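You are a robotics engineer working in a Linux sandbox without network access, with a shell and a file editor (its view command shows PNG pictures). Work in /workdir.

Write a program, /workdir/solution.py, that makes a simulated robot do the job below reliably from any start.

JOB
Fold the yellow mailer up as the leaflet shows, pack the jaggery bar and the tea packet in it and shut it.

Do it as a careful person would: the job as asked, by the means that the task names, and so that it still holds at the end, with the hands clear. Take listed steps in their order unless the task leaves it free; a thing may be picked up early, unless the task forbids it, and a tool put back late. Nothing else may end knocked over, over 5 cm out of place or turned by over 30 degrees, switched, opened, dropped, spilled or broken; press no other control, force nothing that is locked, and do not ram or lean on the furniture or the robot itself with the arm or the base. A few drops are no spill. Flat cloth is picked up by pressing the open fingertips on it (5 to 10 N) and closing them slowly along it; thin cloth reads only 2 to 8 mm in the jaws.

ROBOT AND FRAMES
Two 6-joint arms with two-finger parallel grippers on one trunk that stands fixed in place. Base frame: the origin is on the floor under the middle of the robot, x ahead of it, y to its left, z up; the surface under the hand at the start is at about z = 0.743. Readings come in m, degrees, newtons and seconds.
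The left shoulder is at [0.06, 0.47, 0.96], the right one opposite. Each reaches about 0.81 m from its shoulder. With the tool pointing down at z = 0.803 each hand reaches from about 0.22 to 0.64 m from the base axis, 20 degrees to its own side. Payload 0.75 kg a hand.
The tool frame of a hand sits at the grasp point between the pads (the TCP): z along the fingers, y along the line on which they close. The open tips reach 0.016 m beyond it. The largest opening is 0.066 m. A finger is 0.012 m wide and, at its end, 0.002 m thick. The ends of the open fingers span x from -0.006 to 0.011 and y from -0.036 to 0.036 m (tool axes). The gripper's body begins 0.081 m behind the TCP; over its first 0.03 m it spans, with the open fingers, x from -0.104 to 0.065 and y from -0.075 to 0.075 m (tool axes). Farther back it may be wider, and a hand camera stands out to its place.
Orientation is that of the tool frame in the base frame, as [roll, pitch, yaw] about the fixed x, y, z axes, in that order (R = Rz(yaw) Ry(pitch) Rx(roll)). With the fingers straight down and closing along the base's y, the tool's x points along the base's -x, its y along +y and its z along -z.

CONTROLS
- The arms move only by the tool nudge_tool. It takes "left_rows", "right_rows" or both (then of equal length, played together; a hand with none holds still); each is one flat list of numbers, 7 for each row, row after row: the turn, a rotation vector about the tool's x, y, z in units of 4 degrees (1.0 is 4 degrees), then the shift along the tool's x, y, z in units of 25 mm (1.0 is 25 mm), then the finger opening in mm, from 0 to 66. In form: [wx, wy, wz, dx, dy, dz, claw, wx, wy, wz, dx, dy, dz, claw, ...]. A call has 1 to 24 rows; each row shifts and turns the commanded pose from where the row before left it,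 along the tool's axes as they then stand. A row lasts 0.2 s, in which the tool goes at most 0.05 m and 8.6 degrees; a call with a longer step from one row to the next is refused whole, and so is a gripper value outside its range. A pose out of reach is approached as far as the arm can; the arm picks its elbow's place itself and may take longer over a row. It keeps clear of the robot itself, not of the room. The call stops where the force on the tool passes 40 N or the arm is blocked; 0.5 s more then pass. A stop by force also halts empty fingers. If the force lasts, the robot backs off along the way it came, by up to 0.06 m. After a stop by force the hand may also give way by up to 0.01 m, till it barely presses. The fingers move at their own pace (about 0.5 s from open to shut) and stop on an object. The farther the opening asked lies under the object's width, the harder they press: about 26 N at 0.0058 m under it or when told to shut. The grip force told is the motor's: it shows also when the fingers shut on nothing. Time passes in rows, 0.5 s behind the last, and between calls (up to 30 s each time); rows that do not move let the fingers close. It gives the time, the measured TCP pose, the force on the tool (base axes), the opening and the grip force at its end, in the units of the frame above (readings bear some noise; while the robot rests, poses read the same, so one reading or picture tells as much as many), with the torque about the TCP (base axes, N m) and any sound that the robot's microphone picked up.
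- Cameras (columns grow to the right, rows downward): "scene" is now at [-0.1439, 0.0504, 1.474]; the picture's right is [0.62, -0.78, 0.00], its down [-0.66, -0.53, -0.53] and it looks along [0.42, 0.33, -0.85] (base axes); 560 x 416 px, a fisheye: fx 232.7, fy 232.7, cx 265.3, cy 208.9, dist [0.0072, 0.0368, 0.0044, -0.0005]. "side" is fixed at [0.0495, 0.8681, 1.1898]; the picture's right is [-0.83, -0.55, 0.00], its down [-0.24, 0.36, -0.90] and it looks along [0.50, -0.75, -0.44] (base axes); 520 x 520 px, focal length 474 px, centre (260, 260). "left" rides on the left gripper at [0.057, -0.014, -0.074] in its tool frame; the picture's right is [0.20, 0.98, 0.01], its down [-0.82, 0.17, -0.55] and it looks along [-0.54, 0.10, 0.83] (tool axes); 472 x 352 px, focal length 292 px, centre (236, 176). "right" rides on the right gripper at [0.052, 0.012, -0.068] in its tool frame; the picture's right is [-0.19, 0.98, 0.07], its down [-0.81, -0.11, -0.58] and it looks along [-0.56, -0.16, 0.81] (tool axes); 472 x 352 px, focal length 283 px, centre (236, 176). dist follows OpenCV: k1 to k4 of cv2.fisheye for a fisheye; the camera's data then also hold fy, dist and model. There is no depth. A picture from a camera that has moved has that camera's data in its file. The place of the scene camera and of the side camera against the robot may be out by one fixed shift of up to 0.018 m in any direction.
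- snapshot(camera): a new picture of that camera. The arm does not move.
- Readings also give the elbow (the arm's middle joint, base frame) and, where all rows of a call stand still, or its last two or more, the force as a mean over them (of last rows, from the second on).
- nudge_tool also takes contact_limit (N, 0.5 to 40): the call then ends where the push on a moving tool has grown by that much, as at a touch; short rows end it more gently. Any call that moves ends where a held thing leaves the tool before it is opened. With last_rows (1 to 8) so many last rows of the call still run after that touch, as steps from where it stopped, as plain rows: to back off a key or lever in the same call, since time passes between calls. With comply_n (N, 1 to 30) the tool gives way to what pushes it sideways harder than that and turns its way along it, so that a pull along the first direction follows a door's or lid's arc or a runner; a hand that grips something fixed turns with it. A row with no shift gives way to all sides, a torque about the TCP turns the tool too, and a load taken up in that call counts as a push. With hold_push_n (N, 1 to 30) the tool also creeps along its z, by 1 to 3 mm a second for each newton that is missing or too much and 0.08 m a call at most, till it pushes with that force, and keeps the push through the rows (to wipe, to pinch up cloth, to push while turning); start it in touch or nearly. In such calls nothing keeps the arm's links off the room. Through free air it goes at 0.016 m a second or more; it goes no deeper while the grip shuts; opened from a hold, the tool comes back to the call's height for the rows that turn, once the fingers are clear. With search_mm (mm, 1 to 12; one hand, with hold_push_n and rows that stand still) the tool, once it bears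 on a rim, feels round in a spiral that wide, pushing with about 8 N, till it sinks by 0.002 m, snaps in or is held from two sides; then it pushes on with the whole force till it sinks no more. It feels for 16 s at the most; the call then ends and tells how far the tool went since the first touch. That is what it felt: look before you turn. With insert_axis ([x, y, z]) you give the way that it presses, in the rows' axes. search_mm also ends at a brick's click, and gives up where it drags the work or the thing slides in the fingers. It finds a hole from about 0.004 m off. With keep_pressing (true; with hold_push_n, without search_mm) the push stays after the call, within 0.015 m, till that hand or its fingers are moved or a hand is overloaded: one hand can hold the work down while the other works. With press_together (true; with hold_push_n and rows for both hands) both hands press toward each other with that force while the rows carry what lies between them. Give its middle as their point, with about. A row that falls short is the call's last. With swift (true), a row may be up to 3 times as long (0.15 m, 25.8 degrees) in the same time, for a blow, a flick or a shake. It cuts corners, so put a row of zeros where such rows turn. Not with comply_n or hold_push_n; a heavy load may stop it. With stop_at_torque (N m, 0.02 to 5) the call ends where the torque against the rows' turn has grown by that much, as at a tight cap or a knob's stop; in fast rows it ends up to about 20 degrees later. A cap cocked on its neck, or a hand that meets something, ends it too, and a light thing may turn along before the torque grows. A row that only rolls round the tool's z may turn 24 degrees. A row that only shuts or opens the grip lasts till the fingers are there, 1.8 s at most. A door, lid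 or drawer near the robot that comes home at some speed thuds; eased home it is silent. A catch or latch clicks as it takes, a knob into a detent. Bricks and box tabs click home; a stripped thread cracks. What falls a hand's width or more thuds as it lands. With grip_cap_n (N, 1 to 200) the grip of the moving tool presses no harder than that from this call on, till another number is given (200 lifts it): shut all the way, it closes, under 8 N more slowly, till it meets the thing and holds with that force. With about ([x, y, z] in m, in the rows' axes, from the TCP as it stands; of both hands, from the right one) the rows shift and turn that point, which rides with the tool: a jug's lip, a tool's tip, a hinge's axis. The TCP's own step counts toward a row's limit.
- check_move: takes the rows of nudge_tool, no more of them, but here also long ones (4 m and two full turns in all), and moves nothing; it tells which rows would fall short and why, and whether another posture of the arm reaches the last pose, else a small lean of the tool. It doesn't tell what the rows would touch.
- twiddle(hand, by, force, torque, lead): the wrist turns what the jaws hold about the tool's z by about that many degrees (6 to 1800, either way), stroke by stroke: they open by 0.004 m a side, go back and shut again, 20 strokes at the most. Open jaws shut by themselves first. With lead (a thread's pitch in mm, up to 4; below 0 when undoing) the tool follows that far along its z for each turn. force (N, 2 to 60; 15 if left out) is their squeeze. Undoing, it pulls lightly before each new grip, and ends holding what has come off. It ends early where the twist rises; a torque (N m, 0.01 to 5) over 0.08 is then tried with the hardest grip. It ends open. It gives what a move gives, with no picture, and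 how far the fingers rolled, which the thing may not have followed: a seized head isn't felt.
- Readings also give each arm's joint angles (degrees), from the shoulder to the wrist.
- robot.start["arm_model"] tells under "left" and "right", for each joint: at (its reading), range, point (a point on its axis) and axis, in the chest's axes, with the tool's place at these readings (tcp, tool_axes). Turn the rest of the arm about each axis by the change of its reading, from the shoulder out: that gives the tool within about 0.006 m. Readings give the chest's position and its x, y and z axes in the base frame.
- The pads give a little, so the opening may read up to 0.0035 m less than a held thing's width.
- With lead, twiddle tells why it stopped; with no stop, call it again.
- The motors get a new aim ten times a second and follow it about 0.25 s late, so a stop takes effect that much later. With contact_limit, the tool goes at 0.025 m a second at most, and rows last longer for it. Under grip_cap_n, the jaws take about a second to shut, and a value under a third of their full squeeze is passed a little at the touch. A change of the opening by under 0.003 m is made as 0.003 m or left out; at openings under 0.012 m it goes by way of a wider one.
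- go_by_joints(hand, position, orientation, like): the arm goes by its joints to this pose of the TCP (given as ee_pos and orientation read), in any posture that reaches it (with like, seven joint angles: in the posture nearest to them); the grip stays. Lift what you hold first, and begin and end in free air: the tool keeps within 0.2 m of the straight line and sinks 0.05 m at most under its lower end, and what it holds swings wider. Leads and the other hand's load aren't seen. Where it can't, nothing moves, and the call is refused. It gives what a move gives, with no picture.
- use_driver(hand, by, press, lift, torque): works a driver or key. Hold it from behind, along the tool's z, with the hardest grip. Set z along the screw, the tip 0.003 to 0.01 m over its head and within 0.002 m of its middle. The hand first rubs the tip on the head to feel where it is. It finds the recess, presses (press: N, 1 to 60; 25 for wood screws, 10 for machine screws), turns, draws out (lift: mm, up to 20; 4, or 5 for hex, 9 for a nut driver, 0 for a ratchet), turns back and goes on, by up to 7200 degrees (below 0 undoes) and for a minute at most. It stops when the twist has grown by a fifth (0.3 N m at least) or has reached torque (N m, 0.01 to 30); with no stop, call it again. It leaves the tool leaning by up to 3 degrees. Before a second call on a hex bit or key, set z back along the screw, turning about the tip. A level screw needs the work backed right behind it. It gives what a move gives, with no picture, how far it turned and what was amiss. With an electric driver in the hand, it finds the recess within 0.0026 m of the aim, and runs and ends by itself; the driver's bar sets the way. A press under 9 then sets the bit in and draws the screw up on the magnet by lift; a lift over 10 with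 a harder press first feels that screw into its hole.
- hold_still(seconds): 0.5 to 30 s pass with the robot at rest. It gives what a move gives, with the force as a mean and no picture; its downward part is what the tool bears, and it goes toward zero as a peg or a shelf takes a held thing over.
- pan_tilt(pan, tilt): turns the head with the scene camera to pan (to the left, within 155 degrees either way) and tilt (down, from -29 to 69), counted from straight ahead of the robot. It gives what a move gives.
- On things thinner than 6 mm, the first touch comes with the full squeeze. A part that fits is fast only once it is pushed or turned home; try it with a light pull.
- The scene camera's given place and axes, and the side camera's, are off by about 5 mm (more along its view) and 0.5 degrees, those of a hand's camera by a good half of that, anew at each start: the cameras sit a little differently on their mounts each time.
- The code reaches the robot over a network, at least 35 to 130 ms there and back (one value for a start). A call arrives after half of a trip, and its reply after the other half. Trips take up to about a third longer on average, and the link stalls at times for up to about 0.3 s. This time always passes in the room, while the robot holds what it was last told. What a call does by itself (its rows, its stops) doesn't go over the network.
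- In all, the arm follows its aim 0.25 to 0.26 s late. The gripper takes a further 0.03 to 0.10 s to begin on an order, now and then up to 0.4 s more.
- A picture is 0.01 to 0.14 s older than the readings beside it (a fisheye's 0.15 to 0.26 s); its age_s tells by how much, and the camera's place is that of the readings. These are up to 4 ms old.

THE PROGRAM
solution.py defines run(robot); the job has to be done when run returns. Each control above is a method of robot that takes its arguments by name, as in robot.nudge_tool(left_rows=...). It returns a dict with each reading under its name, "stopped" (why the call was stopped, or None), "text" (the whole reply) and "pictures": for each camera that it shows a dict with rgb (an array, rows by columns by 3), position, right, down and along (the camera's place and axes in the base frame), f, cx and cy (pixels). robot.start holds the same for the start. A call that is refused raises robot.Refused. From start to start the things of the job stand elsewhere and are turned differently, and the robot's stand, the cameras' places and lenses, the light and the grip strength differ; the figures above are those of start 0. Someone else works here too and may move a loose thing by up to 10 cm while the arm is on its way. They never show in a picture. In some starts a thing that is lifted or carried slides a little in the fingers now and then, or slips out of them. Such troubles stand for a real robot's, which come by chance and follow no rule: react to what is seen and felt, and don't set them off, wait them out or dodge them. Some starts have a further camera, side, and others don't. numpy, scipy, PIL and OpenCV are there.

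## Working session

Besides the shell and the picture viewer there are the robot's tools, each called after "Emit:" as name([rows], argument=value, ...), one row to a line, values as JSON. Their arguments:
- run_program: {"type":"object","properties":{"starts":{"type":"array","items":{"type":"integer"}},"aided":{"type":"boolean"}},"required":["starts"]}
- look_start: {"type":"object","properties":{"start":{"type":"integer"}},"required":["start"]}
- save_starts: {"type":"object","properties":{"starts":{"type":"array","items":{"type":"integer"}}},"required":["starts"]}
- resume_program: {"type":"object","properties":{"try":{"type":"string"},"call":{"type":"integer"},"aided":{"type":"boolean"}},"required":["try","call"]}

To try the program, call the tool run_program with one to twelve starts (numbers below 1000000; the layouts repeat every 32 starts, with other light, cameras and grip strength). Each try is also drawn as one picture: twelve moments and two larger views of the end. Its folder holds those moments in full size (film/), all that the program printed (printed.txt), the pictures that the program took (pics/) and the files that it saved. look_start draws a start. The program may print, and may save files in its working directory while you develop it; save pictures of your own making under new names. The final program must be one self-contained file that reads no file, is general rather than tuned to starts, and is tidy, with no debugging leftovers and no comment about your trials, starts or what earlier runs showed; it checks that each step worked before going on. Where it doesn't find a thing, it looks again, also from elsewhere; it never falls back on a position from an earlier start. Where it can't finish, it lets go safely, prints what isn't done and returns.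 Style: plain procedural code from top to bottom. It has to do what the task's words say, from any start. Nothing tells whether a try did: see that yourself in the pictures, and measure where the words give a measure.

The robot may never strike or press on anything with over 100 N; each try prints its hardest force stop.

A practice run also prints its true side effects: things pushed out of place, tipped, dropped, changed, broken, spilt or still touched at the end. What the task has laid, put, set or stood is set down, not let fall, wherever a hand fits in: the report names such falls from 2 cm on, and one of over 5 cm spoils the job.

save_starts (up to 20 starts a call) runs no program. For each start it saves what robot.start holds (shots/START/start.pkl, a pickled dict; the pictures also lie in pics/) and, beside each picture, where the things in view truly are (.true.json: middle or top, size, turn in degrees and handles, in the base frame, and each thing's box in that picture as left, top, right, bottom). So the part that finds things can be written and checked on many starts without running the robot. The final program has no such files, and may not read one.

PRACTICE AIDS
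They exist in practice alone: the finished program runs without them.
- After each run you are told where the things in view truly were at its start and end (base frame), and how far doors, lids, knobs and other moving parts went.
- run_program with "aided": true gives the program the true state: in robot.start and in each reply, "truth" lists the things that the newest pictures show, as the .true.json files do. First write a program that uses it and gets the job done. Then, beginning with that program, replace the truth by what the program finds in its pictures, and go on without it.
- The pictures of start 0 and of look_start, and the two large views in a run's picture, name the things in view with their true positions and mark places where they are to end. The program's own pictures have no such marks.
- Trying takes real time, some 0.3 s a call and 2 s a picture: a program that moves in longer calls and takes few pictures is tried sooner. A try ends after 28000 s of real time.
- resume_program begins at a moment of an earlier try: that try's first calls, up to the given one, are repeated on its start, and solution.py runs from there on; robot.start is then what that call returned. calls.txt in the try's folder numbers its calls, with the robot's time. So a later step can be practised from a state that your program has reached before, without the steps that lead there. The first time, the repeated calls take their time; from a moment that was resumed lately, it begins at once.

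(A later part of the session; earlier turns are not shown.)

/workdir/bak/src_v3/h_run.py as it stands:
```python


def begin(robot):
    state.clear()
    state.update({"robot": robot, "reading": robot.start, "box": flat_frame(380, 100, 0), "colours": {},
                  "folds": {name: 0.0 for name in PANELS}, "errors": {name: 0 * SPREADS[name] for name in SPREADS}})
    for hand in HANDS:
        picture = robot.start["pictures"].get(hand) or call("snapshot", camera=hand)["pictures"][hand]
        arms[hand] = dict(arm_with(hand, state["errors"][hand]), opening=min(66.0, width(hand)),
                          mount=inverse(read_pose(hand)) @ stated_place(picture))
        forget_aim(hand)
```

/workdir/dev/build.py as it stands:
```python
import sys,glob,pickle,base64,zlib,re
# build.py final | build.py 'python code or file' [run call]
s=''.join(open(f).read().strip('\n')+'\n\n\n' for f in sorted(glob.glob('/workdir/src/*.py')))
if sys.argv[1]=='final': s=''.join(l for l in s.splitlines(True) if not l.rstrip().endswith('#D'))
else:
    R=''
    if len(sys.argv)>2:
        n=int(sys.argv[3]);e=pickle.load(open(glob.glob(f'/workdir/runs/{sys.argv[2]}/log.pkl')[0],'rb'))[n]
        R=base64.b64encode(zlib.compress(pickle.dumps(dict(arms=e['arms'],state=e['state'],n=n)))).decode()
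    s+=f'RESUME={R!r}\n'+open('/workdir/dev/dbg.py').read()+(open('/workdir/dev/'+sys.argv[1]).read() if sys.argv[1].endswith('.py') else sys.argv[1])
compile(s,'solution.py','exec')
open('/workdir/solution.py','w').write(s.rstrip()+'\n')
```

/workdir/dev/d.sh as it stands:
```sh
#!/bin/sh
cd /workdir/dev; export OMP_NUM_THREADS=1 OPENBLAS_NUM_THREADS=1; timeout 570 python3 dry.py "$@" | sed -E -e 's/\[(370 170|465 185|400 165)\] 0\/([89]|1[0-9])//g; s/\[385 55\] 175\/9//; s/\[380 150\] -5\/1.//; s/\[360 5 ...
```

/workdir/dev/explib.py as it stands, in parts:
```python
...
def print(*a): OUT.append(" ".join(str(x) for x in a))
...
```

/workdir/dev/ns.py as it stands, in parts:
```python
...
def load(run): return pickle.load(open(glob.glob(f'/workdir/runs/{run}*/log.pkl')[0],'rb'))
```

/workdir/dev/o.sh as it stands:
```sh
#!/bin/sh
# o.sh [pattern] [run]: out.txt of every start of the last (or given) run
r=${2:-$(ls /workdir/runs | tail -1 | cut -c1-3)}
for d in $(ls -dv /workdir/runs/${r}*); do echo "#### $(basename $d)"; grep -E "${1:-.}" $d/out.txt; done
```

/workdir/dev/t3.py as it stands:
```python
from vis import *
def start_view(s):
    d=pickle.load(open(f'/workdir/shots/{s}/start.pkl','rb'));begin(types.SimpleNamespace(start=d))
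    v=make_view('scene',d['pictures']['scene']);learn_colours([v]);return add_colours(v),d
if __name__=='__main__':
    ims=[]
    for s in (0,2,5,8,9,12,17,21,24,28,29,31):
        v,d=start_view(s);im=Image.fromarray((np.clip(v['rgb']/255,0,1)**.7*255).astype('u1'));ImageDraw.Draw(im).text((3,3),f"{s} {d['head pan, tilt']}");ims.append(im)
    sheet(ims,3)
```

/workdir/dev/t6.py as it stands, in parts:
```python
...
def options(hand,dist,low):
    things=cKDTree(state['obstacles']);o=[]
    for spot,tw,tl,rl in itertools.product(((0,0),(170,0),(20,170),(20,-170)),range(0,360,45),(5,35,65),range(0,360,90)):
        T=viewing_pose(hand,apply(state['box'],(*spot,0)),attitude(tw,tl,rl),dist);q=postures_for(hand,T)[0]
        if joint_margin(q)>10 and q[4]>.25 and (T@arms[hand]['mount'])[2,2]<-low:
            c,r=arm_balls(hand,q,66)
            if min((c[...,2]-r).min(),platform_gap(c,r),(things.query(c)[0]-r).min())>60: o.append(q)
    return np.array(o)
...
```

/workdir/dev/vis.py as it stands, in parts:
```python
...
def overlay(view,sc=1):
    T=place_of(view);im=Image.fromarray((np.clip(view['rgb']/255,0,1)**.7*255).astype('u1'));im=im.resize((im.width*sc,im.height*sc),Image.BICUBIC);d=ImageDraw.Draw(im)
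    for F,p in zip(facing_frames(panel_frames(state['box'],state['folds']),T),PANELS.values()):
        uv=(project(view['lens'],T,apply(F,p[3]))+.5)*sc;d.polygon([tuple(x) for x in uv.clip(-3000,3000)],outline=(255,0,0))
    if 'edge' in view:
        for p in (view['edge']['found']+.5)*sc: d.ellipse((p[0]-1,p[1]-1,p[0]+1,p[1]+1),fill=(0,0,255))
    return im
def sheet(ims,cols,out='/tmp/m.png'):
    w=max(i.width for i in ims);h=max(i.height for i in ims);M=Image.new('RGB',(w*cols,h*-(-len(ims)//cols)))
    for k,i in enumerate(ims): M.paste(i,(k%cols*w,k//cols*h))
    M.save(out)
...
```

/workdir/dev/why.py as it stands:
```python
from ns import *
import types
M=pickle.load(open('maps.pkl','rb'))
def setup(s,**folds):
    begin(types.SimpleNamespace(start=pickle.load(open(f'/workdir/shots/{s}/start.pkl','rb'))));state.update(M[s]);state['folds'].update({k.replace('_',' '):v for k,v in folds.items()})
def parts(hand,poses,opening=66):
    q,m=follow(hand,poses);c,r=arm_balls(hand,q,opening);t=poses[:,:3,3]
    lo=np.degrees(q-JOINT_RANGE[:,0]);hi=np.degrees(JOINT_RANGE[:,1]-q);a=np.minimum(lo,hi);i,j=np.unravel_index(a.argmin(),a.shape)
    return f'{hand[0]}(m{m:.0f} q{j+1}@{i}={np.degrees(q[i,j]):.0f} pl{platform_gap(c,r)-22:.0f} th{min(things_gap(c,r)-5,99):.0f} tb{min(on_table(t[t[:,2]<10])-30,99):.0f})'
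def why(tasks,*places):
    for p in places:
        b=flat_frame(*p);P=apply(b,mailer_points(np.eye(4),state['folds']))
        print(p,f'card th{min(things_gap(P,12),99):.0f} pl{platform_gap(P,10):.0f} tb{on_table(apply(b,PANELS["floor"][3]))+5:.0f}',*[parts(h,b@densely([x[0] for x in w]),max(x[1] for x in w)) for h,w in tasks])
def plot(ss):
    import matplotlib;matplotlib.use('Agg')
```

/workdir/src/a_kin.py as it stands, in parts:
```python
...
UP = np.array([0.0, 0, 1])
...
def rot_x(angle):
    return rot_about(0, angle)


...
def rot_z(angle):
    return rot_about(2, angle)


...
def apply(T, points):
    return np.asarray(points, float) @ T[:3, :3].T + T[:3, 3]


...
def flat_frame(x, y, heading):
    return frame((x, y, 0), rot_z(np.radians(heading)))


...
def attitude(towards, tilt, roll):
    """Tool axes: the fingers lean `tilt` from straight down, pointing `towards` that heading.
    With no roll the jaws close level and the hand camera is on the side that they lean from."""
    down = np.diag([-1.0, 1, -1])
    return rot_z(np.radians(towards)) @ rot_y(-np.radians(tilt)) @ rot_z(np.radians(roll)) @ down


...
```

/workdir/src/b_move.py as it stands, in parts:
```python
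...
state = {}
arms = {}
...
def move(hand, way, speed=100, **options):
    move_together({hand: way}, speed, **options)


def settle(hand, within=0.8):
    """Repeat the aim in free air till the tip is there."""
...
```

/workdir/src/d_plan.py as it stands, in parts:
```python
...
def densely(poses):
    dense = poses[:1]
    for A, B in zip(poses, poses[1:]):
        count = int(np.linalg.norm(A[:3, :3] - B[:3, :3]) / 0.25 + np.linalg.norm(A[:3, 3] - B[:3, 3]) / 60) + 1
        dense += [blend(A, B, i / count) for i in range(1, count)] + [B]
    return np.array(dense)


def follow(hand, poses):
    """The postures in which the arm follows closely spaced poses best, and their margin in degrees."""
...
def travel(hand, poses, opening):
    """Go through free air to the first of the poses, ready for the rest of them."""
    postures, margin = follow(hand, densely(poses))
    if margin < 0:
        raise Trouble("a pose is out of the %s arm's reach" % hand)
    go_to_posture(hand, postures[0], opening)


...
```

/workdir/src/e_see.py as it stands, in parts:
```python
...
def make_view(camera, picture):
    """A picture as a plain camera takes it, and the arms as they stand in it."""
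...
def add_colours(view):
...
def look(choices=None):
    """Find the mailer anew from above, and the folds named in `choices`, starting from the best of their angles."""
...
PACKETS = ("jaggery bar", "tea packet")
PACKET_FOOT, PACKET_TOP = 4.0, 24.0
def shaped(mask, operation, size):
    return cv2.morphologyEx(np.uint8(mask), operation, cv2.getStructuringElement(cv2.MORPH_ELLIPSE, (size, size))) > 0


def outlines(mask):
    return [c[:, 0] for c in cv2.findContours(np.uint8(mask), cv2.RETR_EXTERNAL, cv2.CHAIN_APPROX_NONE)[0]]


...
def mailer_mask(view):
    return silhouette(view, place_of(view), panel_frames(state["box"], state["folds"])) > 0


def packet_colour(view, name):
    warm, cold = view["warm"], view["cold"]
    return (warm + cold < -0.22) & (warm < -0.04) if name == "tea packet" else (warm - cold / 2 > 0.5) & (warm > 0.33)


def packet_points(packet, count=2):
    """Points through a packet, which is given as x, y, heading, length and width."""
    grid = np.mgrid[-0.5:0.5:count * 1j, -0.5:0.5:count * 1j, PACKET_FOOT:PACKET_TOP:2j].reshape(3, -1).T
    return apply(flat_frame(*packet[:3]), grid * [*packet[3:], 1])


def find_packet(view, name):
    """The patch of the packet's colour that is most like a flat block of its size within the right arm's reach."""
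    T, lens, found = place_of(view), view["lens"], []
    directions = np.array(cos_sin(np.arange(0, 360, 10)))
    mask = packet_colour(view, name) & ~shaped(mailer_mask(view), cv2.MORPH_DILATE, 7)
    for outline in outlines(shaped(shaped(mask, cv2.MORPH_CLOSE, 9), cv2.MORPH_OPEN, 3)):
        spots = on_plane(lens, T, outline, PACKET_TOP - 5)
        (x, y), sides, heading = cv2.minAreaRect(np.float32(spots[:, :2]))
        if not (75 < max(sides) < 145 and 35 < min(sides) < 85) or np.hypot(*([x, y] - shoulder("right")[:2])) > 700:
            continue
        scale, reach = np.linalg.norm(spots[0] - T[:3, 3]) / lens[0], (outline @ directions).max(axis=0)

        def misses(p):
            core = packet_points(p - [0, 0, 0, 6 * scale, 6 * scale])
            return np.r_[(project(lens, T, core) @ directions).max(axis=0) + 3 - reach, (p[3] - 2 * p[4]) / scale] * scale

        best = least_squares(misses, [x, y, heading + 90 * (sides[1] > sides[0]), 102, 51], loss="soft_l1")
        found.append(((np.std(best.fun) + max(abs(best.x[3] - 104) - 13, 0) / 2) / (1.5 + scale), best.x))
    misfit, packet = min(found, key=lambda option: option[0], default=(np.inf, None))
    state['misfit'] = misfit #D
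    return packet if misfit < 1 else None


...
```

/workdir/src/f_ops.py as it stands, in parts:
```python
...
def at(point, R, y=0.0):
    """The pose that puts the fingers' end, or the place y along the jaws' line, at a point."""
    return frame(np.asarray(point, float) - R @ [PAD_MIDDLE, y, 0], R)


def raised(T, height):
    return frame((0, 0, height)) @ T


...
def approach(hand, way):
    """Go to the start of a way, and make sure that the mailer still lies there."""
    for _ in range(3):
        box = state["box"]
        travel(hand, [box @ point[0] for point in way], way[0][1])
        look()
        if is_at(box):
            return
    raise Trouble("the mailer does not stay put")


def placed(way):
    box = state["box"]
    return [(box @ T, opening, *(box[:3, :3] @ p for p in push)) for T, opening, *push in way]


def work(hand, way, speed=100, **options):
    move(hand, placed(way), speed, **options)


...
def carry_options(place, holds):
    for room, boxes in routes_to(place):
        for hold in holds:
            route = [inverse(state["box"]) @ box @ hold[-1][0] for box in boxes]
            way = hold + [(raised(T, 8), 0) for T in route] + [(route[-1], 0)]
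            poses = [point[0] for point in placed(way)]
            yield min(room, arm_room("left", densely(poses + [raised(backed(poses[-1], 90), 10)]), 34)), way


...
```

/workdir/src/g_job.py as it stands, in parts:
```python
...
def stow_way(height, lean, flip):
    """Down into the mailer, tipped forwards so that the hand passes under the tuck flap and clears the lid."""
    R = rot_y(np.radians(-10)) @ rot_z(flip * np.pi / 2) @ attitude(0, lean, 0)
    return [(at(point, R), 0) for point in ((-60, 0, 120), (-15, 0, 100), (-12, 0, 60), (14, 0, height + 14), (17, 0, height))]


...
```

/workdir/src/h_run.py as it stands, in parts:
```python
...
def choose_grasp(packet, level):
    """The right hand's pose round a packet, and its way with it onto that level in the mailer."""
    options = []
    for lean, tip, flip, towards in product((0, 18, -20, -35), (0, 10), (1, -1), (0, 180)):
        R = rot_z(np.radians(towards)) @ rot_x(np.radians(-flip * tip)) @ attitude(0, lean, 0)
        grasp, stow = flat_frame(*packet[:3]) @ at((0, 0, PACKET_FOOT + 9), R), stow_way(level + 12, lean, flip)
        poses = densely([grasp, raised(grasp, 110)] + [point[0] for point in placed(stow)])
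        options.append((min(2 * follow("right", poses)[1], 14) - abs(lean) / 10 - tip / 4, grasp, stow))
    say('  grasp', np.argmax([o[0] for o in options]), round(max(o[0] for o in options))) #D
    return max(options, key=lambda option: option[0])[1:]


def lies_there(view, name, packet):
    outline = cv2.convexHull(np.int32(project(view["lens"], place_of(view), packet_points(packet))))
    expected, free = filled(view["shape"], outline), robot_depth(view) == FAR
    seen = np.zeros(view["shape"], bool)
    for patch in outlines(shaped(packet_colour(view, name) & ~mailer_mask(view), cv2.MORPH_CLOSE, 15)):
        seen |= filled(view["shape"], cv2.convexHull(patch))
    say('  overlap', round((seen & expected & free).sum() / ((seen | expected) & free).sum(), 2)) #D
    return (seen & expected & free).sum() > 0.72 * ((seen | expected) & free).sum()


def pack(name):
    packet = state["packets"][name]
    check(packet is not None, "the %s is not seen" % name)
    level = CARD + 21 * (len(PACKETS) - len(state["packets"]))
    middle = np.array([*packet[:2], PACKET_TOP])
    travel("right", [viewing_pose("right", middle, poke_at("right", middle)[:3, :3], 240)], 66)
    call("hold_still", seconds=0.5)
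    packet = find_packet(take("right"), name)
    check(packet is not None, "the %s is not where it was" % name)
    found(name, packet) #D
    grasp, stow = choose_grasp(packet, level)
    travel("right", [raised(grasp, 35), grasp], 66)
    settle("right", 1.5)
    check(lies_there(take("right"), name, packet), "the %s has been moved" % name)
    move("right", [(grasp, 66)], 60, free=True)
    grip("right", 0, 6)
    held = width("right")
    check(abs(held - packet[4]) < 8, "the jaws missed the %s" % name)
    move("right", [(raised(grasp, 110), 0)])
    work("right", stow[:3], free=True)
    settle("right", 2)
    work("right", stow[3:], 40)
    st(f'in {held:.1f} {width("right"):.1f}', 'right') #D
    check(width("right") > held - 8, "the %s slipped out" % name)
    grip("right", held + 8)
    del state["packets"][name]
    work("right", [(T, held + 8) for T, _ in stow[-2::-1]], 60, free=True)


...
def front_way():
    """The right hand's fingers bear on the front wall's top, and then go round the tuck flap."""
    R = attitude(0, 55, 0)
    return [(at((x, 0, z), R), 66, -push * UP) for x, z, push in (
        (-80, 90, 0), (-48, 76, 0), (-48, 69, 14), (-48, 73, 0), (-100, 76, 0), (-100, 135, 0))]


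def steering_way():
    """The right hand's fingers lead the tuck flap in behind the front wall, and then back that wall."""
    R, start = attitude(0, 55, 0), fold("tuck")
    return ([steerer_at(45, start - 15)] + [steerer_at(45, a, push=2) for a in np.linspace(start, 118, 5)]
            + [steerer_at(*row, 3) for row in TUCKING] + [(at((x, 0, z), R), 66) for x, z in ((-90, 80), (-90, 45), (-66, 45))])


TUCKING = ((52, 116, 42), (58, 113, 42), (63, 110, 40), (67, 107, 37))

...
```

Emit:
resume_program(try="056_start5", call=137, aided=true)

```text
start 5: the program ran to its end; ended at 709 s after 227 calls; force stops 0; side effects: none; picture: runs/058_start5/film.png
truly, at the start (base frame, m): yellow mailer middle [0.358, 0.086, 0.742], turned -58.0 degrees; jaggery bar middle [0.478, -0.24, 0.754], turned -112.0 degrees; yellow mailer inside top [0.361, 0.088, 0.743], turned -58.0 degrees; tea packet middle [0.568, -0.257, 0.755], turned -105.0 degrees; yellow mailer front wall middle [0.28, 0.038, 0.742], turned to 0.0 degrees (shut 90.0, open 0.0); yellow mailer left outer wall middle [0.291, 0.193, 0.742], turned to -0.0 degrees (shut 90.0, open 0.0); yellow mailer back wall middle [0.435, 0.135, 0.742], turned to -0.0 degrees (shut 90.0, open 0.0); yellow mailer left front ear middle [0.219, 0.137, 0.742], turned to -0.0 degrees (shut 90.0, open 0.0); yellow mailer left wall top middle [0.272, 0.223, 0.742], turned to 0.0 degrees (shut 90.0, open 0.0); yellow mailer left back ear middle [0.372, 0.232, 0.742], turned to 0.0 degrees (shut 90.0, open 0.0); yellow mailer left inner wall middle [0.253, 0.253, 0.742], turned to 0.0 degrees (shut 90.0, open 0.0); yellow mailer right outer wall middle [0.425, -0.021, 0.742], turned to -0.0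 degrees (shut 90.0, open 0.0); yellow mailer right front ear middle [0.343, -0.06, 0.742], turned to -0.0 degrees (shut 90.0, open 0.0); yellow mailer right back ear middle [0.496, 0.036, 0.742], turned to 0.0 degrees (shut 90.0, open 0.0); yellow mailer lid middle [0.511, 0.183, 0.742], turned to -0.0 degrees (shut 90.0, open 0.0); yellow mailer right wall top middle [0.444, -0.051, 0.742], turned to 0.0 degrees (shut 90.0, open 0.0)
truly, at the end (base frame, m): yellow mailer middle [0.358, 0.058, 0.742], turned 0.0 degrees; jaggery bar middle [0.478, -0.24, 0.754], turned -112.0 degrees; yellow mailer inside top [0.358, 0.062, 0.743], turned 0.0 degrees; tea packet middle [0.568, -0.257, 0.755], turned -105.0 degrees; parcel tray middle [0.533, -0.242, 0.746], turned 71.0 degrees; yellow mailer front wall middle [0.358, -0.001, 0.774], turned to 90.2 degrees (shut 90.0, open 0.0); yellow mailer right front ear middle [0.448, 0.026, 0.773], turned to 89.5 degrees (shut 90.0, open 0.0); yellow mailer right wall top middle [0.448, 0.059, 0.808], turned to 80.4 degrees (shut 90.0, open 0.0); yellow mailer left front ear middle [0.268, 0.025, 0.773], turned to 89.5 degrees (shut 90.0, open 0.0); napkin middle [0.655, -0.448, 0.763], its own corners [[0.655, -0.429, 0.741], [0.652, -0.548, 0.749], [0.689, -0.562, 0.741], [0.723, -0.326, 0.741]], 30% lying open; yellow mailer right inner wall middle [0.444, 0.059, 0.776], turned to 98.9 degrees (shut 90.0, open 0.0); yellow mailer right outer wall middle [0.451, 0.059, 0.775], turned to 89.6 degrees (shut 90.0, open 0.0); yellow mailer tuck flap middle [0.357, 0.138, 0.937], turned to 60.9 degrees (shut 90.0, open 0.0); yellow mailer lid middle [0.357, 0.138, 0.861], turned to -19.7 degrees (shut 90.0, open 0.0); yellow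 mailer left wall top middle [0.268, 0.057, 0.808], turned to 80.1 degrees (shut 90.0, open 0.0); yellow mailer left inner wall middle [0.271, 0.057, 0.776], turned to 99.2 degrees (shut 90.0, open 0.0)
truly, parts that move: yellow mailer front wall turns from 90 (shut) to 0 (open) degrees: 0 at the start, 0 to 103.1 on the way, 90.2 at the end; yellow mailer left outer wall turns from 90 (shut) to 0 (open) degrees: -0 at the start, -0.2 to 90.4 on the way, 89.7 at the end; yellow mailer back wall turns from 90 (shut) to 0 (open) degrees: -0 at the start, -0 to 152.4 on the way, 89.4 at the end; yellow mailer left front ear turns from 90 (shut) to 0 (open) degrees: -0 at the start, -0 to 172 on the way, 89.5 at the end; yellow mailer left wall top turns from 90 (shut) to 0 (open) degrees: 0 at the start, 0 to 96.7 on the way, 80.1 at the end; yellow mailer left back ear turns from 90 (shut) to 0 (open) degrees: 0 at the start, -39.8 to 172 on the way, 89.5 at the end; yellow mailer left inner wall turns from 90 (shut) to 0 (open) degrees: 0 at the start, 0 to 110.3 on the way, 99.2 at the end; yellow mailer right outer wall turns from 90 (shut) to 0 (open) degrees: -0 at the start, -0 to 90.4 on the way, 89.6 at the end
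```

```bash
cd /workdir; dev/o.sh
```

```text
#### 058_start5
== 140 step 2 t 261 Lbe=-20 Rbe=-24 Lw=11
place [465. 185.] 0 room 14
143 look 0.8 B=91
147 held w2.0 l[58 71 48]f[-6 1 3] M[83 44 1] Lbe=-7 Lw=8
150 look 0.8 Lbe=-15
163 pried w62.3 [-2.7 -0.3 0.6] l[-80 3 14]f[-11 6 27] F=25
168 look 0.7 F=6
174 under l[-111 -76 10]f[-13 4 10] r[-5 -106 10]f[3 3 20]
177 pinched w1.8 l[-83 -73 28]f[-3 1 3] F=48
== 183 step 3 t 346 F=50 B=87
186 look 0.5
place [400. 165.] 0 room 10
188 look 0.5
192 held w2.0 l[-59 41 39]f[2 0 4] M[-61 -22 1] F=90 B=85
198 held w2.0 r[-59 -38 36]f[-3 -3 2]
202 look 0.5
204 ploughed l[-57 62 41]f[-2 3 2] M[5 -1 0] Lfe=150
206 flap shut w6.6 l[-57 61 43]f[4 0 -1] M[2 1 0] Lfe=172
210 look 0.6 Lfe=90
213 ploughed l[50 60 45]f[-4 0 3] B=81 Lbe=134 Lw=10
215 flap shut w5.9 l[57 59 45]f[4 1 -5] B=90 Lbe=172
218 look 0.6 B=85
220 under l[12 225 3]f[4 6 -3] M[-3 0 1] t11 F=80 Lbe=88 Rbe=-22
223 rolled w36 l[3 84 14]f[0 -2 6] F=90 Lo=89 Lt=97 Li=65
225 shut w8.6 l[3 89 15]f[2 2 -7] Lt=70 Li=110
227 heard: click, click
228 down w8.8 l[4 90 8]f[-2 2 21] B=87 Lt=80 Li=100
== 234 step 4 t 447
place [385. 55.] 175 room 8
245 held w1.8 l[-59 -25 38]f[1 -1 2] M[-19 -105 175]
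256 held w1.8 r[-59 8 35]f[-5 -4 -1]
260 ploughed l[-53 -64 40]f[5 -3 2] Rfe=145
262 flap shut w6.2 l[-57 -61 40]f[4 -1 1] Rfe=172
266 look 0.7 Rfe=91
269 ploughed l[54 -64 46]f[2 -2 1] M[-2 3 0] B=89 Rbe=140
271 flap shut w6.2 l[58 -61 48]f[-2 -1 0] M[0 2 0] Rbe=172
276 under l[6 -223 3]f[-2 0 1] M[-1 3 0] t2
279 rolled w36 l[5 -84 15]f[5 -1 5] Ro=89 Rt=98 Ri=63 Rfe=90 Rbe=90
281 shut w8.6 l[4 -89 15]f[-5 3 -4] Rt=70 Ri=110
283 heard: click, click
284 down w8.8 l[3 -89 9]f[8 -6 25] M[-2 1 -1] Rt=81 Ri=100
== 290 step 5 t 551
place [380. 150.] -5 room 20
301 held w1.8 l[-59 -30 39]f[1 -2 4] M[13 -88 -179]
305 look 0.7 lid:-1
314 held w1.8 r[-59 -9 36]f[-3 -6 2]
318 tuck l[18 59 157]f[-5 1 6] M[4 0 0] lid=4 tuck=123 Lw=-6
322 look 0.9 lid:-3 tuck:61 Lw=0
327 ploughed l[48 57 117]f[-6 2 2] M[1 -3 -1] lid=-2 tuck=61 Lw=130
329 flap shut w5.5 l[58 56 117]f[-2 3 3] M[0 -3 0] Lw=172
335 look 0.8 lid:-26 lid=-22
340 ploughed r[70 -53 117]f[-4 -7 2] M[-1 -2 1] Rw=142
342 flap shut w8.4 r[79 -51 113]f[-5 -6 2] Rw=172
== 345 step 6 t 671 Lw=104 Rw=97
place [360. 50.] 90 room 10
356 held w1.8 l[-60 -26 36]f[6 4 1] M[-14 -112 102]
359 look 0.7 lid=-20
!! 364 the jaggery bar is not where it was pack_goods:1642 pack:1610
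end 6 t 709
```

```bash
cd /workdir; cat dev/ns.py dev/vis.py; ls runs/058_start5/pics | tail -3
```

```text
import glob,pickle,sys
exec(''.join(open(f).read() for f in sorted(glob.glob('/workdir/src/*.py'))))
from PIL import Image, ImageDraw
np.set_printoptions(precision=1,suppress=True,linewidth=220)
def load(run): return pickle.load(open(glob.glob(f'/workdir/runs/{run}*/log.pkl')[0],'rb'))
from lay import *
import types,time
def overlay(view,sc=1):
    T=place_of(view);im=Image.fromarray((np.clip(view['rgb']/255,0,1)**.7*255).astype('u1'));im=im.resize((im.width*sc,im.height*sc),Image.BICUBIC);d=ImageDraw.Draw(im)
    for F,p in zip(facing_frames(panel_frames(state['box'],state['folds']),T),PANELS.values()):
        uv=(project(view['lens'],T,apply(F,p[3]))+.5)*sc;d.polygon([tuple(x) for x in uv.clip(-3000,3000)],outline=(255,0,0))
    if 'edge' in view:
        for p in (view['edge']['found']+.5)*sc: d.ellipse((p[0]-1,p[1]-1,p[0]+1,p[1]+1),fill=(0,0,255))
    return im
def sheet(ims,cols,out='/tmp/m.png'):
    w=max(i.width for i in ims);h=max(i.height for i in ims);M=Image.new('RGB',(w*cols,h*-(-len(ims)//cols)))
    for k,i in enumerate(ims): M.paste(i,(k%cols*w,k//cols*h))
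    M.save(out)
SHORT={'front wall':'front','back wall':'back','lid':'lid','tuck flap':'tuck',**{s+' '+a:s+' '+b for s in HANDS for a,b in {'outer wall':'outer','wall top':'top','inner wall':'inner','front ear':'front ear','back ear':'back ear','lid wing':'wing'}.items()}}
def tframe(tr):
    loc={'':(0,0),' back wall':(59,0),' front wall':(-59,0),' left outer wall':(0,93.3),' right outer wall':(0,-93.3)}
    ks=[k for k in loc if 'yellow mailer'+k in tr]
    A=np.array([complex(*loc[k]) for k in ks]);B=np.array([complex(*tr['yellow mailer'+k]['pivot' if k else 'centre'][:2]) for k in ks])*1000
    a=np.angle(((B-B.mean())*np.conj(A-A.mean())).sum()+3000*np.exp(1j*np.radians(tr['yellow mailer']['yaw']+90)));c=B.mean()-A.mean()*np.exp(1j*a)
    return flat_frame(c.real,c.imag,np.degrees(a))
def tfolds(tr): return {v:tr['yellow mailer '+k]['now'] for k,v in SHORT.items() if 'yellow mailer '+k in tr}
def err(M): D=inverse(M)@state['box'];return np.r_[(state['box']-M)[:2,3],heading_of(D)]
397_scene.png
400_right.json
400_right.png
```

```bash
cd /workdir/dev; cat >> vis.py <<'E'
def at_call(L,n):
    e=L[n];state.update(e['state'],reading=next(x for x in L[n::-1] if x and 'left_ee_pos' in x));arms.update(e['arms'])
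    if e['tag']=='snapshot':
        (c,p),=e['pictures'].items();return add_colours(make_view(c,p))
def grey(m): return Image.fromarray((np.clip(m,0,1)*255).astype('u1'))
E
python3 - <<'E'
from vis import *
L=load('058');v=at_call(L,364);print(state['packets'],state['colours'])
print(find_packet(v,'jaggery bar'),state['misfit'],find_packet(v,'tea packet'),state['misfit'])
sheet([overlay(v),grey(packet_colour(v,'jaggery bar')+.5*packet_colour(v,'tea packet'))],2)
E
```

```text
{'jaggery bar': array([ 482.7, -243.5,   67.9,   98.1,   48.7]), 'tea packet': array([ 569.9, -259.9,   74.7,  107.6,   52.8])} {'scene': (array([0.9, 1. , 0.9], dtype=float32), np.float64(1.0599502325057983)), 'left': (array([0.8, 1. , 0.9], dtype=float32), np.float64(1.2)), 'right': (array([0.8, 1. , 0.9], dtype=float32), np.float64(1.2))}
None 1.208671797212407 [ 569.8 -262.4   73.9  102.2   50.3] 0.25586684476831023
```

View /tmp/m.png

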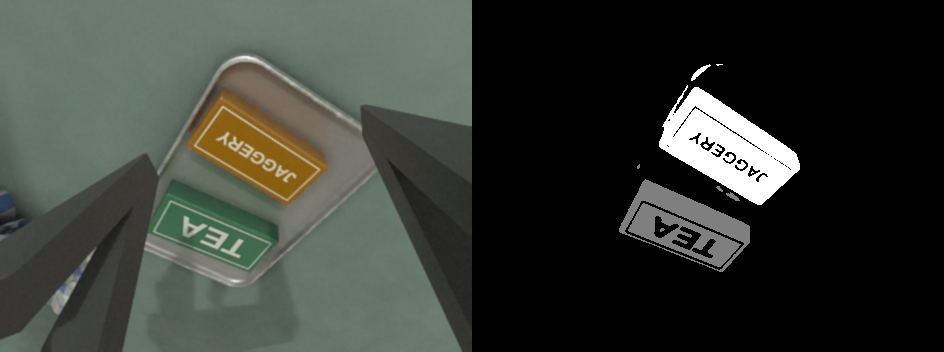

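```bash
cd /workdir/dev; cat t4.py; python3 - <<'E'
from vis import *
L=load('058');v=at_call(L,364)
a=v['warm']-v['cold']/2;m=packet_colour(v,'jaggery bar');print(np.percentile(a[m],[2,5,10,20,30,50,70,90]).round(2).tolist(), a[66:74,225:240].max(),a[90:120,195:203].max(),a[180:200,240:265].max())
a=-(v['warm']+v['cold']);m=packet_colour(v,'tea packet');print(np.percentile(a[m],[2,5,10,20,30,50,70,90]).round(2).tolist())
E
```

```text
from t3 import *
ims=[]
for s in range(32):
    v,d=start_view(s);tr=truth(s);search_box(v,range(-180,180,6));r=fit([v],{'box':[30,30,10],'scene':SPREADS['scene']},[14,8,5]);e=err(tframe(tr))
    o=[];state['packets']={}
    for n in PACKETS:
        p=state['packets'][n]=find_packet(v,n);t=tr[n]
        o.append(f"{state['misfit']:.1f} "+('-' if p is None else str(np.r_[p[:2]-np.array(t['centre'][:2])*1000-e[:2],(p[2]-t['yaw']+90)%180-90,p[3]-t['size'][0]*1000].round().astype(int))))
    map_table(v);print(s,round(r[0,0],2),e.round().astype(int),round(state['colours']['scene'][1],2),*o,len(state['obstacles']))
    if s in(0,2,5,8,9,12,17,21,24,28,29,31):
        im=overlay(v);D=ImageDraw.Draw(im);P=state['obstacles']
        for p,z in zip(project(v['lens'],place_of(v),P*[1,1,0]),P[:,2]): D.point(tuple(p),fill=(255,0,0) if z>61 else (0,255,255) if z>25 else (255,0,255))
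        g=pixel_grid((300,450));m=on_table(on_plane(v['lens'],place_of(v),g).reshape(-1,3));[D.point(tuple(p),fill='white') for p in g.reshape(-1,2)[np.abs(m)<2]]
        ims.append(im)
sheet(ims,3)
[0.52, 0.55, 0.61, 0.79, 0.96, 1.23, 1.74, 1.91] 0.6591216 0.8430388 1.9416536
[0.24, 0.28, 0.37, 0.56, 0.65, 0.72, 0.78, 0.85]
```

```bash
cd /workdir; python3 - <<'E'
s=open('src/e_see.py').read()
old=s[s.index("def packet_colour"):s.index("def packet_points")]
new='''def packet_patches(view, name, strength):
    """Outlines of what is at least that strongly of the packet's colour: green for tea, brown for jaggery."""
    warm, cold = view["warm"] / strength, view["cold"] / strength
    mask = (warm + cold < -0.22) & (warm < -0.04) if name == "tea packet" else (warm - cold / 2 > 0.5) & (warm > 0.33)
    mask &= ~shaped(mailer_mask(view), cv2.MORPH_DILATE, 7)
    return outlines(shaped(shaped(mask, cv2.MORPH_CLOSE, 9), cv2.MORPH_OPEN, 3))


'''
s=s.replace(old,new)
s=s.replace('''    mask = packet_colour(view, name) & ~shaped(mailer_mask(view), cv2.MORPH_DILATE, 7)
    for outline in outlines(shaped(shaped(mask, cv2.MORPH_CLOSE, 9), cv2.MORPH_OPEN, 3)):
''','''    for outline in (patch for strength in (1, 1.3, 1.6) for patch in packet_patches(view, name, strength)):
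''')
open('src/e_see.py','w').write(s)
s=open('src/h_run.py').read()
s=s.replace("outlines(shaped(packet_colour(view, name) & ~mailer_mask(view), cv2.MORPH_CLOSE, 15))","packet_patches(view, name, 1.3)")
s=s.replace('''    travel("right", [raised(grasp, 35), grasp], 66)''','''    opening = min(packet[4] + 11, 66)
    travel("right", [raised(grasp, 35), grasp], opening)''').replace('''move("right", [(grasp, 66)], 60, free=True)''','''move("right", [(grasp, opening)], 60, free=True)''')
open('src/h_run.py','w').write(s)
E
cd dev; python3 - <<'E'
from vis import *
L=load('058');v=at_call(L,364)
print(find_packet(v,'jaggery bar'),state['misfit'],find_packet(v,'tea packet'),state['misfit'])
for t in L[363]['truth']+L[364]['truth']:
    if t['name'] in PACKETS: print(apply(state['gauge'],np.array(t['centre'])*1000),t['yaw'],t['size'])
E
cd ..; python3 dev/build.py 'MAXFAIL=1' 058_start5 358
```

```text
[ 480.  -244.5   68.    91.1   44.9] 0.315008916398473 [ 569.8 -262.4   73.9  102.2   50.3] 0.25586684476831023
[ 481.  -243.2  754. ] -112.0 [0.094, 0.047, 0.02]
[ 570.8 -261.   755. ] -105.0 [0.106, 0.052, 0.021]
[ 481.  -243.2  754. ] -112.0 [0.094, 0.047, 0.02]
[ 570.8 -261.   755. ] -105.0 [0.106, 0.052, 0.021]
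```

```bash
cd /workdir; sed -n '356,364p' runs/058_start5/calls.txt | cut -c1-100; head -3 runs/058_start5/calls.txt | cut -c1-100
```

```text
356 696.2 s nudge_tool
357 697.5 s nudge_tool
358 699.3 s nudge_tool
359 699.3 s snapshot
360 705.1 s nudge_tool
361 705.2 s snapshot
362 708.0 s nudge_tool
363 709.0 s hold_still
364 709.1 s snapshot
1 1.3 s pan_tilt
2 4.9 s nudge_tool
3 7.7 s nudge_tool
```

Emit:
resume_program(try="058_start5", call=358, aided=true)

```text
start 5: the program ran to its end; ended at 805 s after 63 calls; force stops 1, the hardest at 40 N; side effects: tea mailer front is still touched; tea mailer lid is still touched; tea mailer flap is still touched; picture: runs/059_start5/film.png
truly, at the start (base frame, m): yellow mailer middle [0.358, 0.086, 0.742], turned -58.0 degrees; jaggery bar middle [0.478, -0.24, 0.754], turned -112.0 degrees; yellow mailer inside top [0.361, 0.088, 0.743], turned -58.0 degrees; tea packet middle [0.568, -0.257, 0.755], turned -105.0 degrees; yellow mailer front wall middle [0.28, 0.038, 0.742], turned to 0.0 degrees (shut 90.0, open 0.0); yellow mailer left outer wall middle [0.291, 0.193, 0.742], turned to -0.0 degrees (shut 90.0, open 0.0); yellow mailer back wall middle [0.435, 0.135, 0.742], turned to -0.0 degrees (shut 90.0, open 0.0); yellow mailer left front ear middle [0.219, 0.137, 0.742], turned to -0.0 degrees (shut 90.0, open 0.0); yellow mailer left wall top middle [0.272, 0.223, 0.742], turned to 0.0 degrees (shut 90.0, open 0.0); yellow mailer left back ear middle [0.372, 0.232, 0.742], turned to 0.0 degrees (shut 90.0, open 0.0); yellow mailer left inner wall middle [0.253, 0.253, 0.742], turned to 0.0 degrees (shut 90.0, open 0.0); yellow mailer right outer wall middle [0.425,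 -0.021, 0.742], turned to -0.0 degrees (shut 90.0, open 0.0); yellow mailer right front ear middle [0.343, -0.06, 0.742], turned to -0.0 degrees (shut 90.0, open 0.0); yellow mailer right back ear middle [0.496, 0.036, 0.742], turned to 0.0 degrees (shut 90.0, open 0.0); yellow mailer lid middle [0.511, 0.183, 0.742], turned to -0.0 degrees (shut 90.0, open 0.0); yellow mailer right wall top middle [0.444, -0.051, 0.742], turned to 0.0 degrees (shut 90.0, open 0.0)
truly, at the end (base frame, m): yellow mailer middle [0.358, 0.049, 0.742], turned -1.0 degrees; jaggery bar middle [0.356, 0.064, 0.754], turned 0.0 degrees; yellow mailer inside top [0.358, 0.053, 0.743], turned -1.0 degrees; tea packet middle [0.357, 0.065, 0.774], turned -1.0 degrees; yellow mailer tuck flap middle [0.358, 0.009, 0.847], turned to 114.9 degrees (shut 90.0, open 0.0); yellow mailer lid middle [0.358, 0.06, 0.842], turned to 51.8 degrees (shut 90.0, open 0.0); yellow mailer front wall middle [0.357, -0.011, 0.774], turned to 89.3 degrees (shut 90.0, open 0.0); yellow mailer right lid wing middle [0.437, 0.044, 0.823], turned to 96.5 degrees (shut 90.0, open 0.0); yellow mailer left lid wing middle [0.282, 0.047, 0.823], turned to 103.3 degrees (shut 90.0, open 0.0); yellow mailer right front ear middle [0.448, 0.014, 0.773], turned to 89.5 degrees (shut 90.0, open 0.0); yellow mailer right wall top middle [0.448, 0.047, 0.808], turned to 80.4 degrees (shut 90.0, open 0.0); yellow mailer left front ear middle [0.268, 0.017, 0.773], turned to 89.5 degrees (shut 90.0, open 0.0); yellow mailer right inner wall middle [0.445, 0.047, 0.776], turned to 98.9 degrees (shut 90.0, open 0.0); yellow mailer left wall top middle [0.268, 0.05, 0.808], turned to 80.1 degrees (shut 90.0, open 0.0); yellow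 mailer right outer wall middle [0.452, 0.047, 0.775], turned to 89.7 degrees (shut 90.0, open 0.0); yellow mailer left inner wall middle [0.272, 0.05, 0.776], turned to 99.2 degrees (shut 90.0, open 0.0)
truly, parts that move: yellow mailer front wall turns from 90 (shut) to 0 (open) degrees: 0 at the start, 0 to 103.1 on the way, 89.3 at the end; yellow mailer left outer wall turns from 90 (shut) to 0 (open) degrees: -0 at the start, -0 to 90.4 on the way, 89.7 at the end; yellow mailer back wall turns from 90 (shut) to 0 (open) degrees: -0 at the start, -0 to 91.5 on the way, 90.7 at the end; yellow mailer left front ear turns from 90 (shut) to 0 (open) degrees: -0 at the start, -0 to 172 on the way, 89.5 at the end; yellow mailer left wall top turns from 90 (shut) to 0 (open) degrees: 0 at the start, 0 to 96.7 on the way, 80.1 at the end; yellow mailer left back ear turns from 90 (shut) to 0 (open) degrees: 0 at the start, -20.4 to 172 on the way, 89.5 at the end; yellow mailer left inner wall turns from 90 (shut) to 0 (open) degrees: 0 at the start, 0 to 110.3 on the way, 99.2 at the end; yellow mailer right outer wall turns from 90 (shut) to 0 (open) degrees: -0 at the start, -0 to 90.4 on the way, 89.7 at the end
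```

```bash
cd /workdir; dev/o.sh
```

```text
#### 059_start5
== 361 step 6 t 700 F=90 B=89 lid=-20 tuck=61 Ro=90 Rt=80 Ri=99 Lfe=90 Rfe=90 Rbe=90 Lw=103 Rw=97
363 look 0.7 Lt=80
place [360. 50.] 90 room 10
found 0.49 [-1.8 -1.5 -0.2 -2.3]
grasp 0 14
overlap 0.97
376 in 46.9 47.1 r[16 3 20]f[-10 5 4] M[3 -2 0] Lo=90 Li=99
found 0.22 [-0.9 -0.9 -1.2 -1.6]
grasp 0 14
overlap 0.97
397 in 51.5 51.3 r[17 3 40]f[-7 4 1] M[2 -1 0]
== 400 step 7 t 767
place [360. 50.] 90 room 10
404 look 0.7 lid:-25 tuck:65
414 half l[-6 1 138]f[5 4 2] r[-49 0 71]f[1 -1 17] lid=41
420 steered l[11 0 144]f[24 6 14] r[-33 -4 105]f[-32 -3 -10] M[-11 -6 -2] lid=32 tuck=115
!! 421 stopped in row 12 (left hand): the force on the tool passed its limit at 40 N (the readings are from after the shut_lid:1683 move_together:313 lid=52
end 7 t 804
```

```bash
cd /workdir; cat dev/e3_053.py | tail -22 | cut -c1-250; tail -14 runs/053_start1/out.txt | cut -c1-170; grep -n -A8 "^def closer_at\|^def steerer_at" runs/053_start1/solution.py | head -30; ls runs/059_start5/film | tail -4
```

```text
                opts.append((min(follow('right',densely([G,raised(G,110)]+[state['box']@p[0] for p in w]))[1],8)-abs(lean)/10,G,w))
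        m,G,w=max(opts,key=lambda o:o[0])
        travel('right',[raised(G,60),G],66);snap('right');settle('right',1.5);move('right',[(G,66)],60,free=True);grip('right',0,5);w0=width('right')
        move('right',[(raised(G,110),0)]);work('right',w[:3],free=True);settle('right',2);work('right',w[3:],40);st(f'in {w0:.1f} {width("right"):.1f}','right');snap('side')
        o=width('right')+8;grip('right',o);work('right',[(p[0],o) for p in w[-2::-1]],60,free=True);snap('scene');st('out');say(apply(inverse(state['box']),np.array(TRUTH[n]['centre'])*1000-[0,0,742.5]));see();level+=h
    R=attitude(0,55,0)
    approach('left',[closer_at(a) for a in(state['folds']['lid']-12,0,45,90)]);settle('left',2)
    approach('right',[(at((-80,0,90),R),66)]);work('right',[(at((-48,0,76),R),66)],free=True);settle('right',1.5);work('right',[(at((-48,0,69),R),66,-14*UP)],20)
    work('left',[closer_at(a,2) for a in range(-27,46,9)],50);snap('scene');st('half','left','right');see('side',lid=45)
    t=state['folds']['tuck']
    if state['folds']['lid']<35: return
    work('right',[(at((-48,0,73),R),66),(at((-100,0,76),R),66),(at((-100,0,135),R),66),steerer_at(45,t-15)],free=True);st('around');settle('right',1.5)
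    work('right',[steerer_at(45,a,push=2) for a in np.linspace(t,118,5)],30);snap('side','right');st('steered','left','right')
    for l,a,r in((52,116,42),(58,113,42),(63,110,40),(67,107,37)):
        box=state['box'];tr={}
        for h,(T,o,p) in(('left',closer_at(l,3)),('right',steerer_at(l,a,r,3))): tr[h]=line_steps(h,[(box@T,o,box[:3,:3]@p)],100)
        play(tr);st(l,'left','right')
    snap('side','right');state['folds'].update(lid=67,tuck=105)
    work('right',[(at((-90,0,80),R),66),(at((-90,0,45),R),66),(at((-66,0,45),R),66)],free=True);st('off','left')
    for a,p in((76,3),(84,4),(90,5),(90,15)):
        work('left',[closer_at(a,p)],30);st(a,'left')
    call('hold_still',seconds=15);work('left',[closer_at(90),closer_at(86)],10);st('eased');withdraw('left',60,40);withdraw('right',60,0);snap('side','right');st('free');call('hold_still',seconds=30);snap('scene');st('later')
345 around M[-2.  0.] 0.0 t0 | F=90 B=91 lid=41 tuck=61 Lo=90 Lt=80 Ro=90 Lw=103
348 steered l[ -7.6  -0.4 135.1] f[5 2 2] r[-38.1  -3.8 112.3] f[-9  2  4] M[ 1.6 -0. ] 0.0 t0 | F=90 B=91 lid=43 tuck=115 Lo=90 Lt=80 Ro=90 Rt=80 Ri=100 Lw=103 Rw=98
349 52 l[-15.6  -0.9 127.2] f[6 4 2] r[-43.4  -1.2 101.4] f[-1 -1  2] M[ 2.8 -0.4] -0.1 t0 | F=90 B=91 lid=51 tuck=114 Lo=90 Lt=80 Ro=90 Rt=80 Ri=100 Lw=103 Rw=98
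350 58 l[-21.7  -0.6 118.8] f[4 3 3] r[-48.   -1.   90.9] f[-2  0  2] M[ 2.8 -0.4] -0.1 t0 | F=90 B=91 lid=57 tuck=113 Lo=90 Lt=80 Ro=90 Rt=80 Ri=100 Lw=103 Rw=98
351 63 l[-25.5  -0.7 112.7] f[6 3 2] r[-50.9  -0.8  84.1] f[-2 -1  3] M[ 2.8 -0.4] -0.1 t0 | F=90 B=91 lid=62 tuck=110 Lo=90 Lt=80 Ro=90 Rt=80 Ri=100 Lw=103 Rw=98
352 67 l[-29.2  -0.6 106.5] f[5 3 2] r[-54.   -0.4  79.1] f[-1  0  2] M[ 3.8 -0.4] -0.1 t0 | F=90 B=91 lid=66 tuck=107 Lo=90 Lt=80 Ro=90 Rt=80 Ri=100 Lw=103 Rw=98
355 off l[-30.4  -0.6 105.6] f[5 2 2] M[ 4.8 -0.3] -0.2 t0 | F=90 lid=67 tuck=104 Lo=90 Lt=80 Ro=90 Rt=80 Ri=100 Lw=103
356 76 l[-34.2  -0.7  94.4] f[4 2 3] M[ 4.  -0.3] -0.5 t0 | F=90 lid=75 tuck=101 Lo=90 Lt=80 Ro=90 Rt=80 Ri=100 Lw=103
357 84 l[-36.9  -0.2  79.1] f[5 3 3] M[ 4.  -0.3] -0.5 t0 | F=90 lid=84 tuck=95 Lo=90 Lt=80 Ro=90 Rt=80 Ri=100 Lw=103
358 90 l[-36.9   0.   68.8] f[4 3 4] M[ 4.  -0.3] -0.5 t0 | F=89 lid=91 tuck=88 Lo=90 Lt=80 Ro=90 Rt=80 Ri=100 Lw=103
359 90 l[-36.8  -0.   68.5] f[ 1  0 13] M[ 4.  -0.3] -0.5 t0 | F=89 lid=91 tuck=88 Lo=90 Lt=80 Ro=90 Rt=80 Ri=100 Lw=103
361 eased M[ 4.  -0.3] -0.5 t0 | F=89 lid=91 tuck=88 Lo=90 Lt=80 Ro=90 Rt=80 Ri=100 Lw=103
365 free M[ 4.  -0.3] -0.5 t0 | F=89 lid=91 tuck=88 Lo=90 Lt=80 Li=100 Ro=90 Rt=80 Ri=100 Lw=103
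367 later M[ 4.  -0.3] -0.5 t0 | F=89 lid=91 tuck=88 Lo=90 Lt=80 Li=100 Ro=90 Rt=80 Ri=100
865:def closer_at(angle, push=0):
866-    """Both fingers' ends on the lid's outer face."""
867-    lid = panel_frames(np.eye(4), {"back": 90, "lid": angle})["lid"]
868-    R = attitude(180, np.interp(angle, (-30, 90), (72, 35)), 0)
869-    return at(apply(lid, (LID_CREASE + 92, 0, -3)), R), 66, push * lid[:3, 2]
870-
871-
872:def steerer_at(lid, angle, radius=42, push=0):
873-    """Both fingers' ends on the tuck flap's outer face."""
874-    tuck = panel_frames(np.eye(4), {"back": 90, "lid": lid, "tuck": angle})["tuck"]
875-    return at(apply(tuck, (TUCK_CREASE + radius, 0, -2)), attitude(0, 55, 0)), 66, push * tuck[:3, 2]
876-
877-
878-def stow_way(height, lean, flip):
879-    """Down into the mailer, tipped forwards so that the hand passes under the tuck flap and clears the lid."""
880-    R = rot_y(np.radians(-10)) @ rot_z(flip * np.pi / 2) @ attitude(0, lean, 0)
08_706s.png
09_738s.png
10_780s.png
11_805s.png
```

```bash
cd /workdir/dev; python3 - <<'E'
from why import *
setup(0);state['box']=flat_frame(340,50,97);packet=np.array([553,-54,64,104,50.])
for lean, tip, flip, towards in product((18, -20, -35), (0, 10), (1, -1), (0, 180)):
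    R = rot_z(np.radians(towards)) @ rot_x(np.radians(-flip * tip)) @ attitude(0, lean, 0)
    grasp, stow = flat_frame(*packet[:3]) @ at((0, 0, PACKET_FOOT + 9), R), stow_way(15, lean, flip)
    if follow('right',densely([grasp]))[1]>-10: print(lean,tip,flip,towards,*[parts('right',densely(p))[:16] for p in([grasp],[raised(grasp,110)],[x[0] for x in placed(stow)],[grasp,raised(grasp,110),placed(stow)[0][0]])])
E
```

```text
18 0 1 0 r(m5 q2@0=65 pl1 r(m10 q3@0=30 pl r(m-23 q3@4=-3 p r(m5 q2@0=65 pl1
18 0 -1 0 r(m5 q2@0=65 pl1 r(m10 q3@0=30 pl r(m18 q2@4=52 pl r(m5 q2@0=65 pl1
18 10 1 0 r(m10 q2@0=60 pl r(m18 q2@0=52 pl r(m-23 q3@4=-3 p r(m10 q2@0=60 pl
18 10 -1 0 r(m-5 q2@0=75 pl r(m-22 q3@0=-2 p r(m18 q2@4=52 pl r(m-22 q3@2=-2 p
-20 0 1 180 r(m9 q2@0=61 pl1 r(m16 q2@0=54 pl r(m19 q2@4=51 pl r(m-150 q6@6=-17
-20 0 -1 180 r(m9 q2@0=61 pl1 r(m16 q2@0=54 pl r(m-25 q3@4=-5 p r(m9 q2@0=61 pl1
-20 10 1 180 r(m3 q2@0=67 pl1 r(m6 q3@0=26 pl1 r(m19 q2@4=51 pl r(m-150 q6@6=-17
-20 10 -1 180 r(m12 q2@0=58 pl r(m20 q6@0=155 p r(m-25 q3@4=-5 p r(m12 q2@0=58 pl
-35 0 1 180 r(m16 q2@0=54 pl r(m25 q2@0=43 pl r(m19 q2@4=51 pl r(m-146 q6@6=-17
-35 0 -1 180 r(m16 q2@0=54 pl r(m25 q2@0=43 pl r(m-36 q3@4=-16  r(m-22 q3@16=-2 
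-35 10 1 180 r(m13 q2@0=57 pl r(m23 q2@0=47 pl r(m19 q2@4=51 pl r(m-146 q6@6=-17
-35 10 -1 180 r(m14 q2@0=52 pl r(m22 q2@0=40 pl r(m-36 q3@4=-16  r(m-22 q3@16=-2 
```

```bash
cd /workdir; python3 - <<'E'
s=open('src/h_run.py').read()
s=s.replace('''        poses = densely([grasp, raised(grasp, 110)] + [point[0] for point in placed(stow)])
        options.append((min(2 * follow("right", poses)[1], 14) - abs(lean) / 10 - tip / 4, grasp, stow))''','''        margin = min(follow("right", densely(poses))[1] for poses in ([grasp, raised(grasp, 110)], poses_of(stow)))
        options.append((min(margin, 7) - abs(lean) / 20 - tip / 8, grasp, stow))''')
s=s.replace('''    work("right", stow[:3], free=True)''','''    approach("right", stow)
    work("right", stow[:3], free=True)''')
s=s.replace('''    R = attitude(0, 55, 0)
    return [(at((x, 0, z), R), 66, -push * UP) for x, z, push in (
        (-80, 90, 0), (-48, 76, 0), (-48, 69, 14), (-48, 73, 0), (-100, 76, 0), (-100, 135, 0))]''','''    R = attitude(0, 60, 0)
    return [(at((x, 0, z), R), 66, -push * UP) for x, z, push in (
        (-80, 90, 0), (-50, 76, 0), (-50, 69, 14), (-50, 79, 0), (-105, 80, 0), (-105, 135, 0))]''')
s=s.replace("np.linspace(start, 118, 5)","np.linspace(start, 115, 5)").replace("((52, 116, 42), (58, 113, 42)","((52, 114, 42), (58, 113, 42)")
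s=s.replace('''    settle("right", 1.5)
    work("right", steering[1:6], 30)''','''    settle("right", 1.5)
    look({"lid": (), "tuck": ()})
    work("left", closing[-1:], 30)
    work("right", steering[1:6], 30)''')
open('src/h_run.py','w').write(s)
s=open('src/g_job.py').read()
s=s.replace("((-60, 0, 120),","((-90, 0, 120),")
open('src/g_job.py','w').write(s)
s=open('src/f_ops.py').read()
s=s.replace('''def work(hand, way''','''def poses_of(way):
    return [point[0] for point in placed(way)]


def work(hand, way''')
s=s.replace("travel(hand, [box @ point[0] for point in way], way[0][1])","travel(hand, poses_of(way), way[0][1])").replace("poses = [point[0] for point in placed(way)]","poses = poses_of(way)")
open('src/f_ops.py','w').write(s)
E
dev/d.sh 0 9 28 | grep -o '|6.*'; python3 dev/build.py 'MAXFAIL=2'
```

```text
|6 [390 35] 97/-4 grasp 25 5 grasp 10 6 |7 [390 35] 97/-4 t652 cpu28
|6 [360 50] 111/4 grasp 10 6 grasp 0 7 |7 [360 50] 111/4 t644 cpu27
|6 [375 35] 48/12 grasp 8 6 grasp 1 7 |7 [375 35] 48/12 t630 cpu9
```

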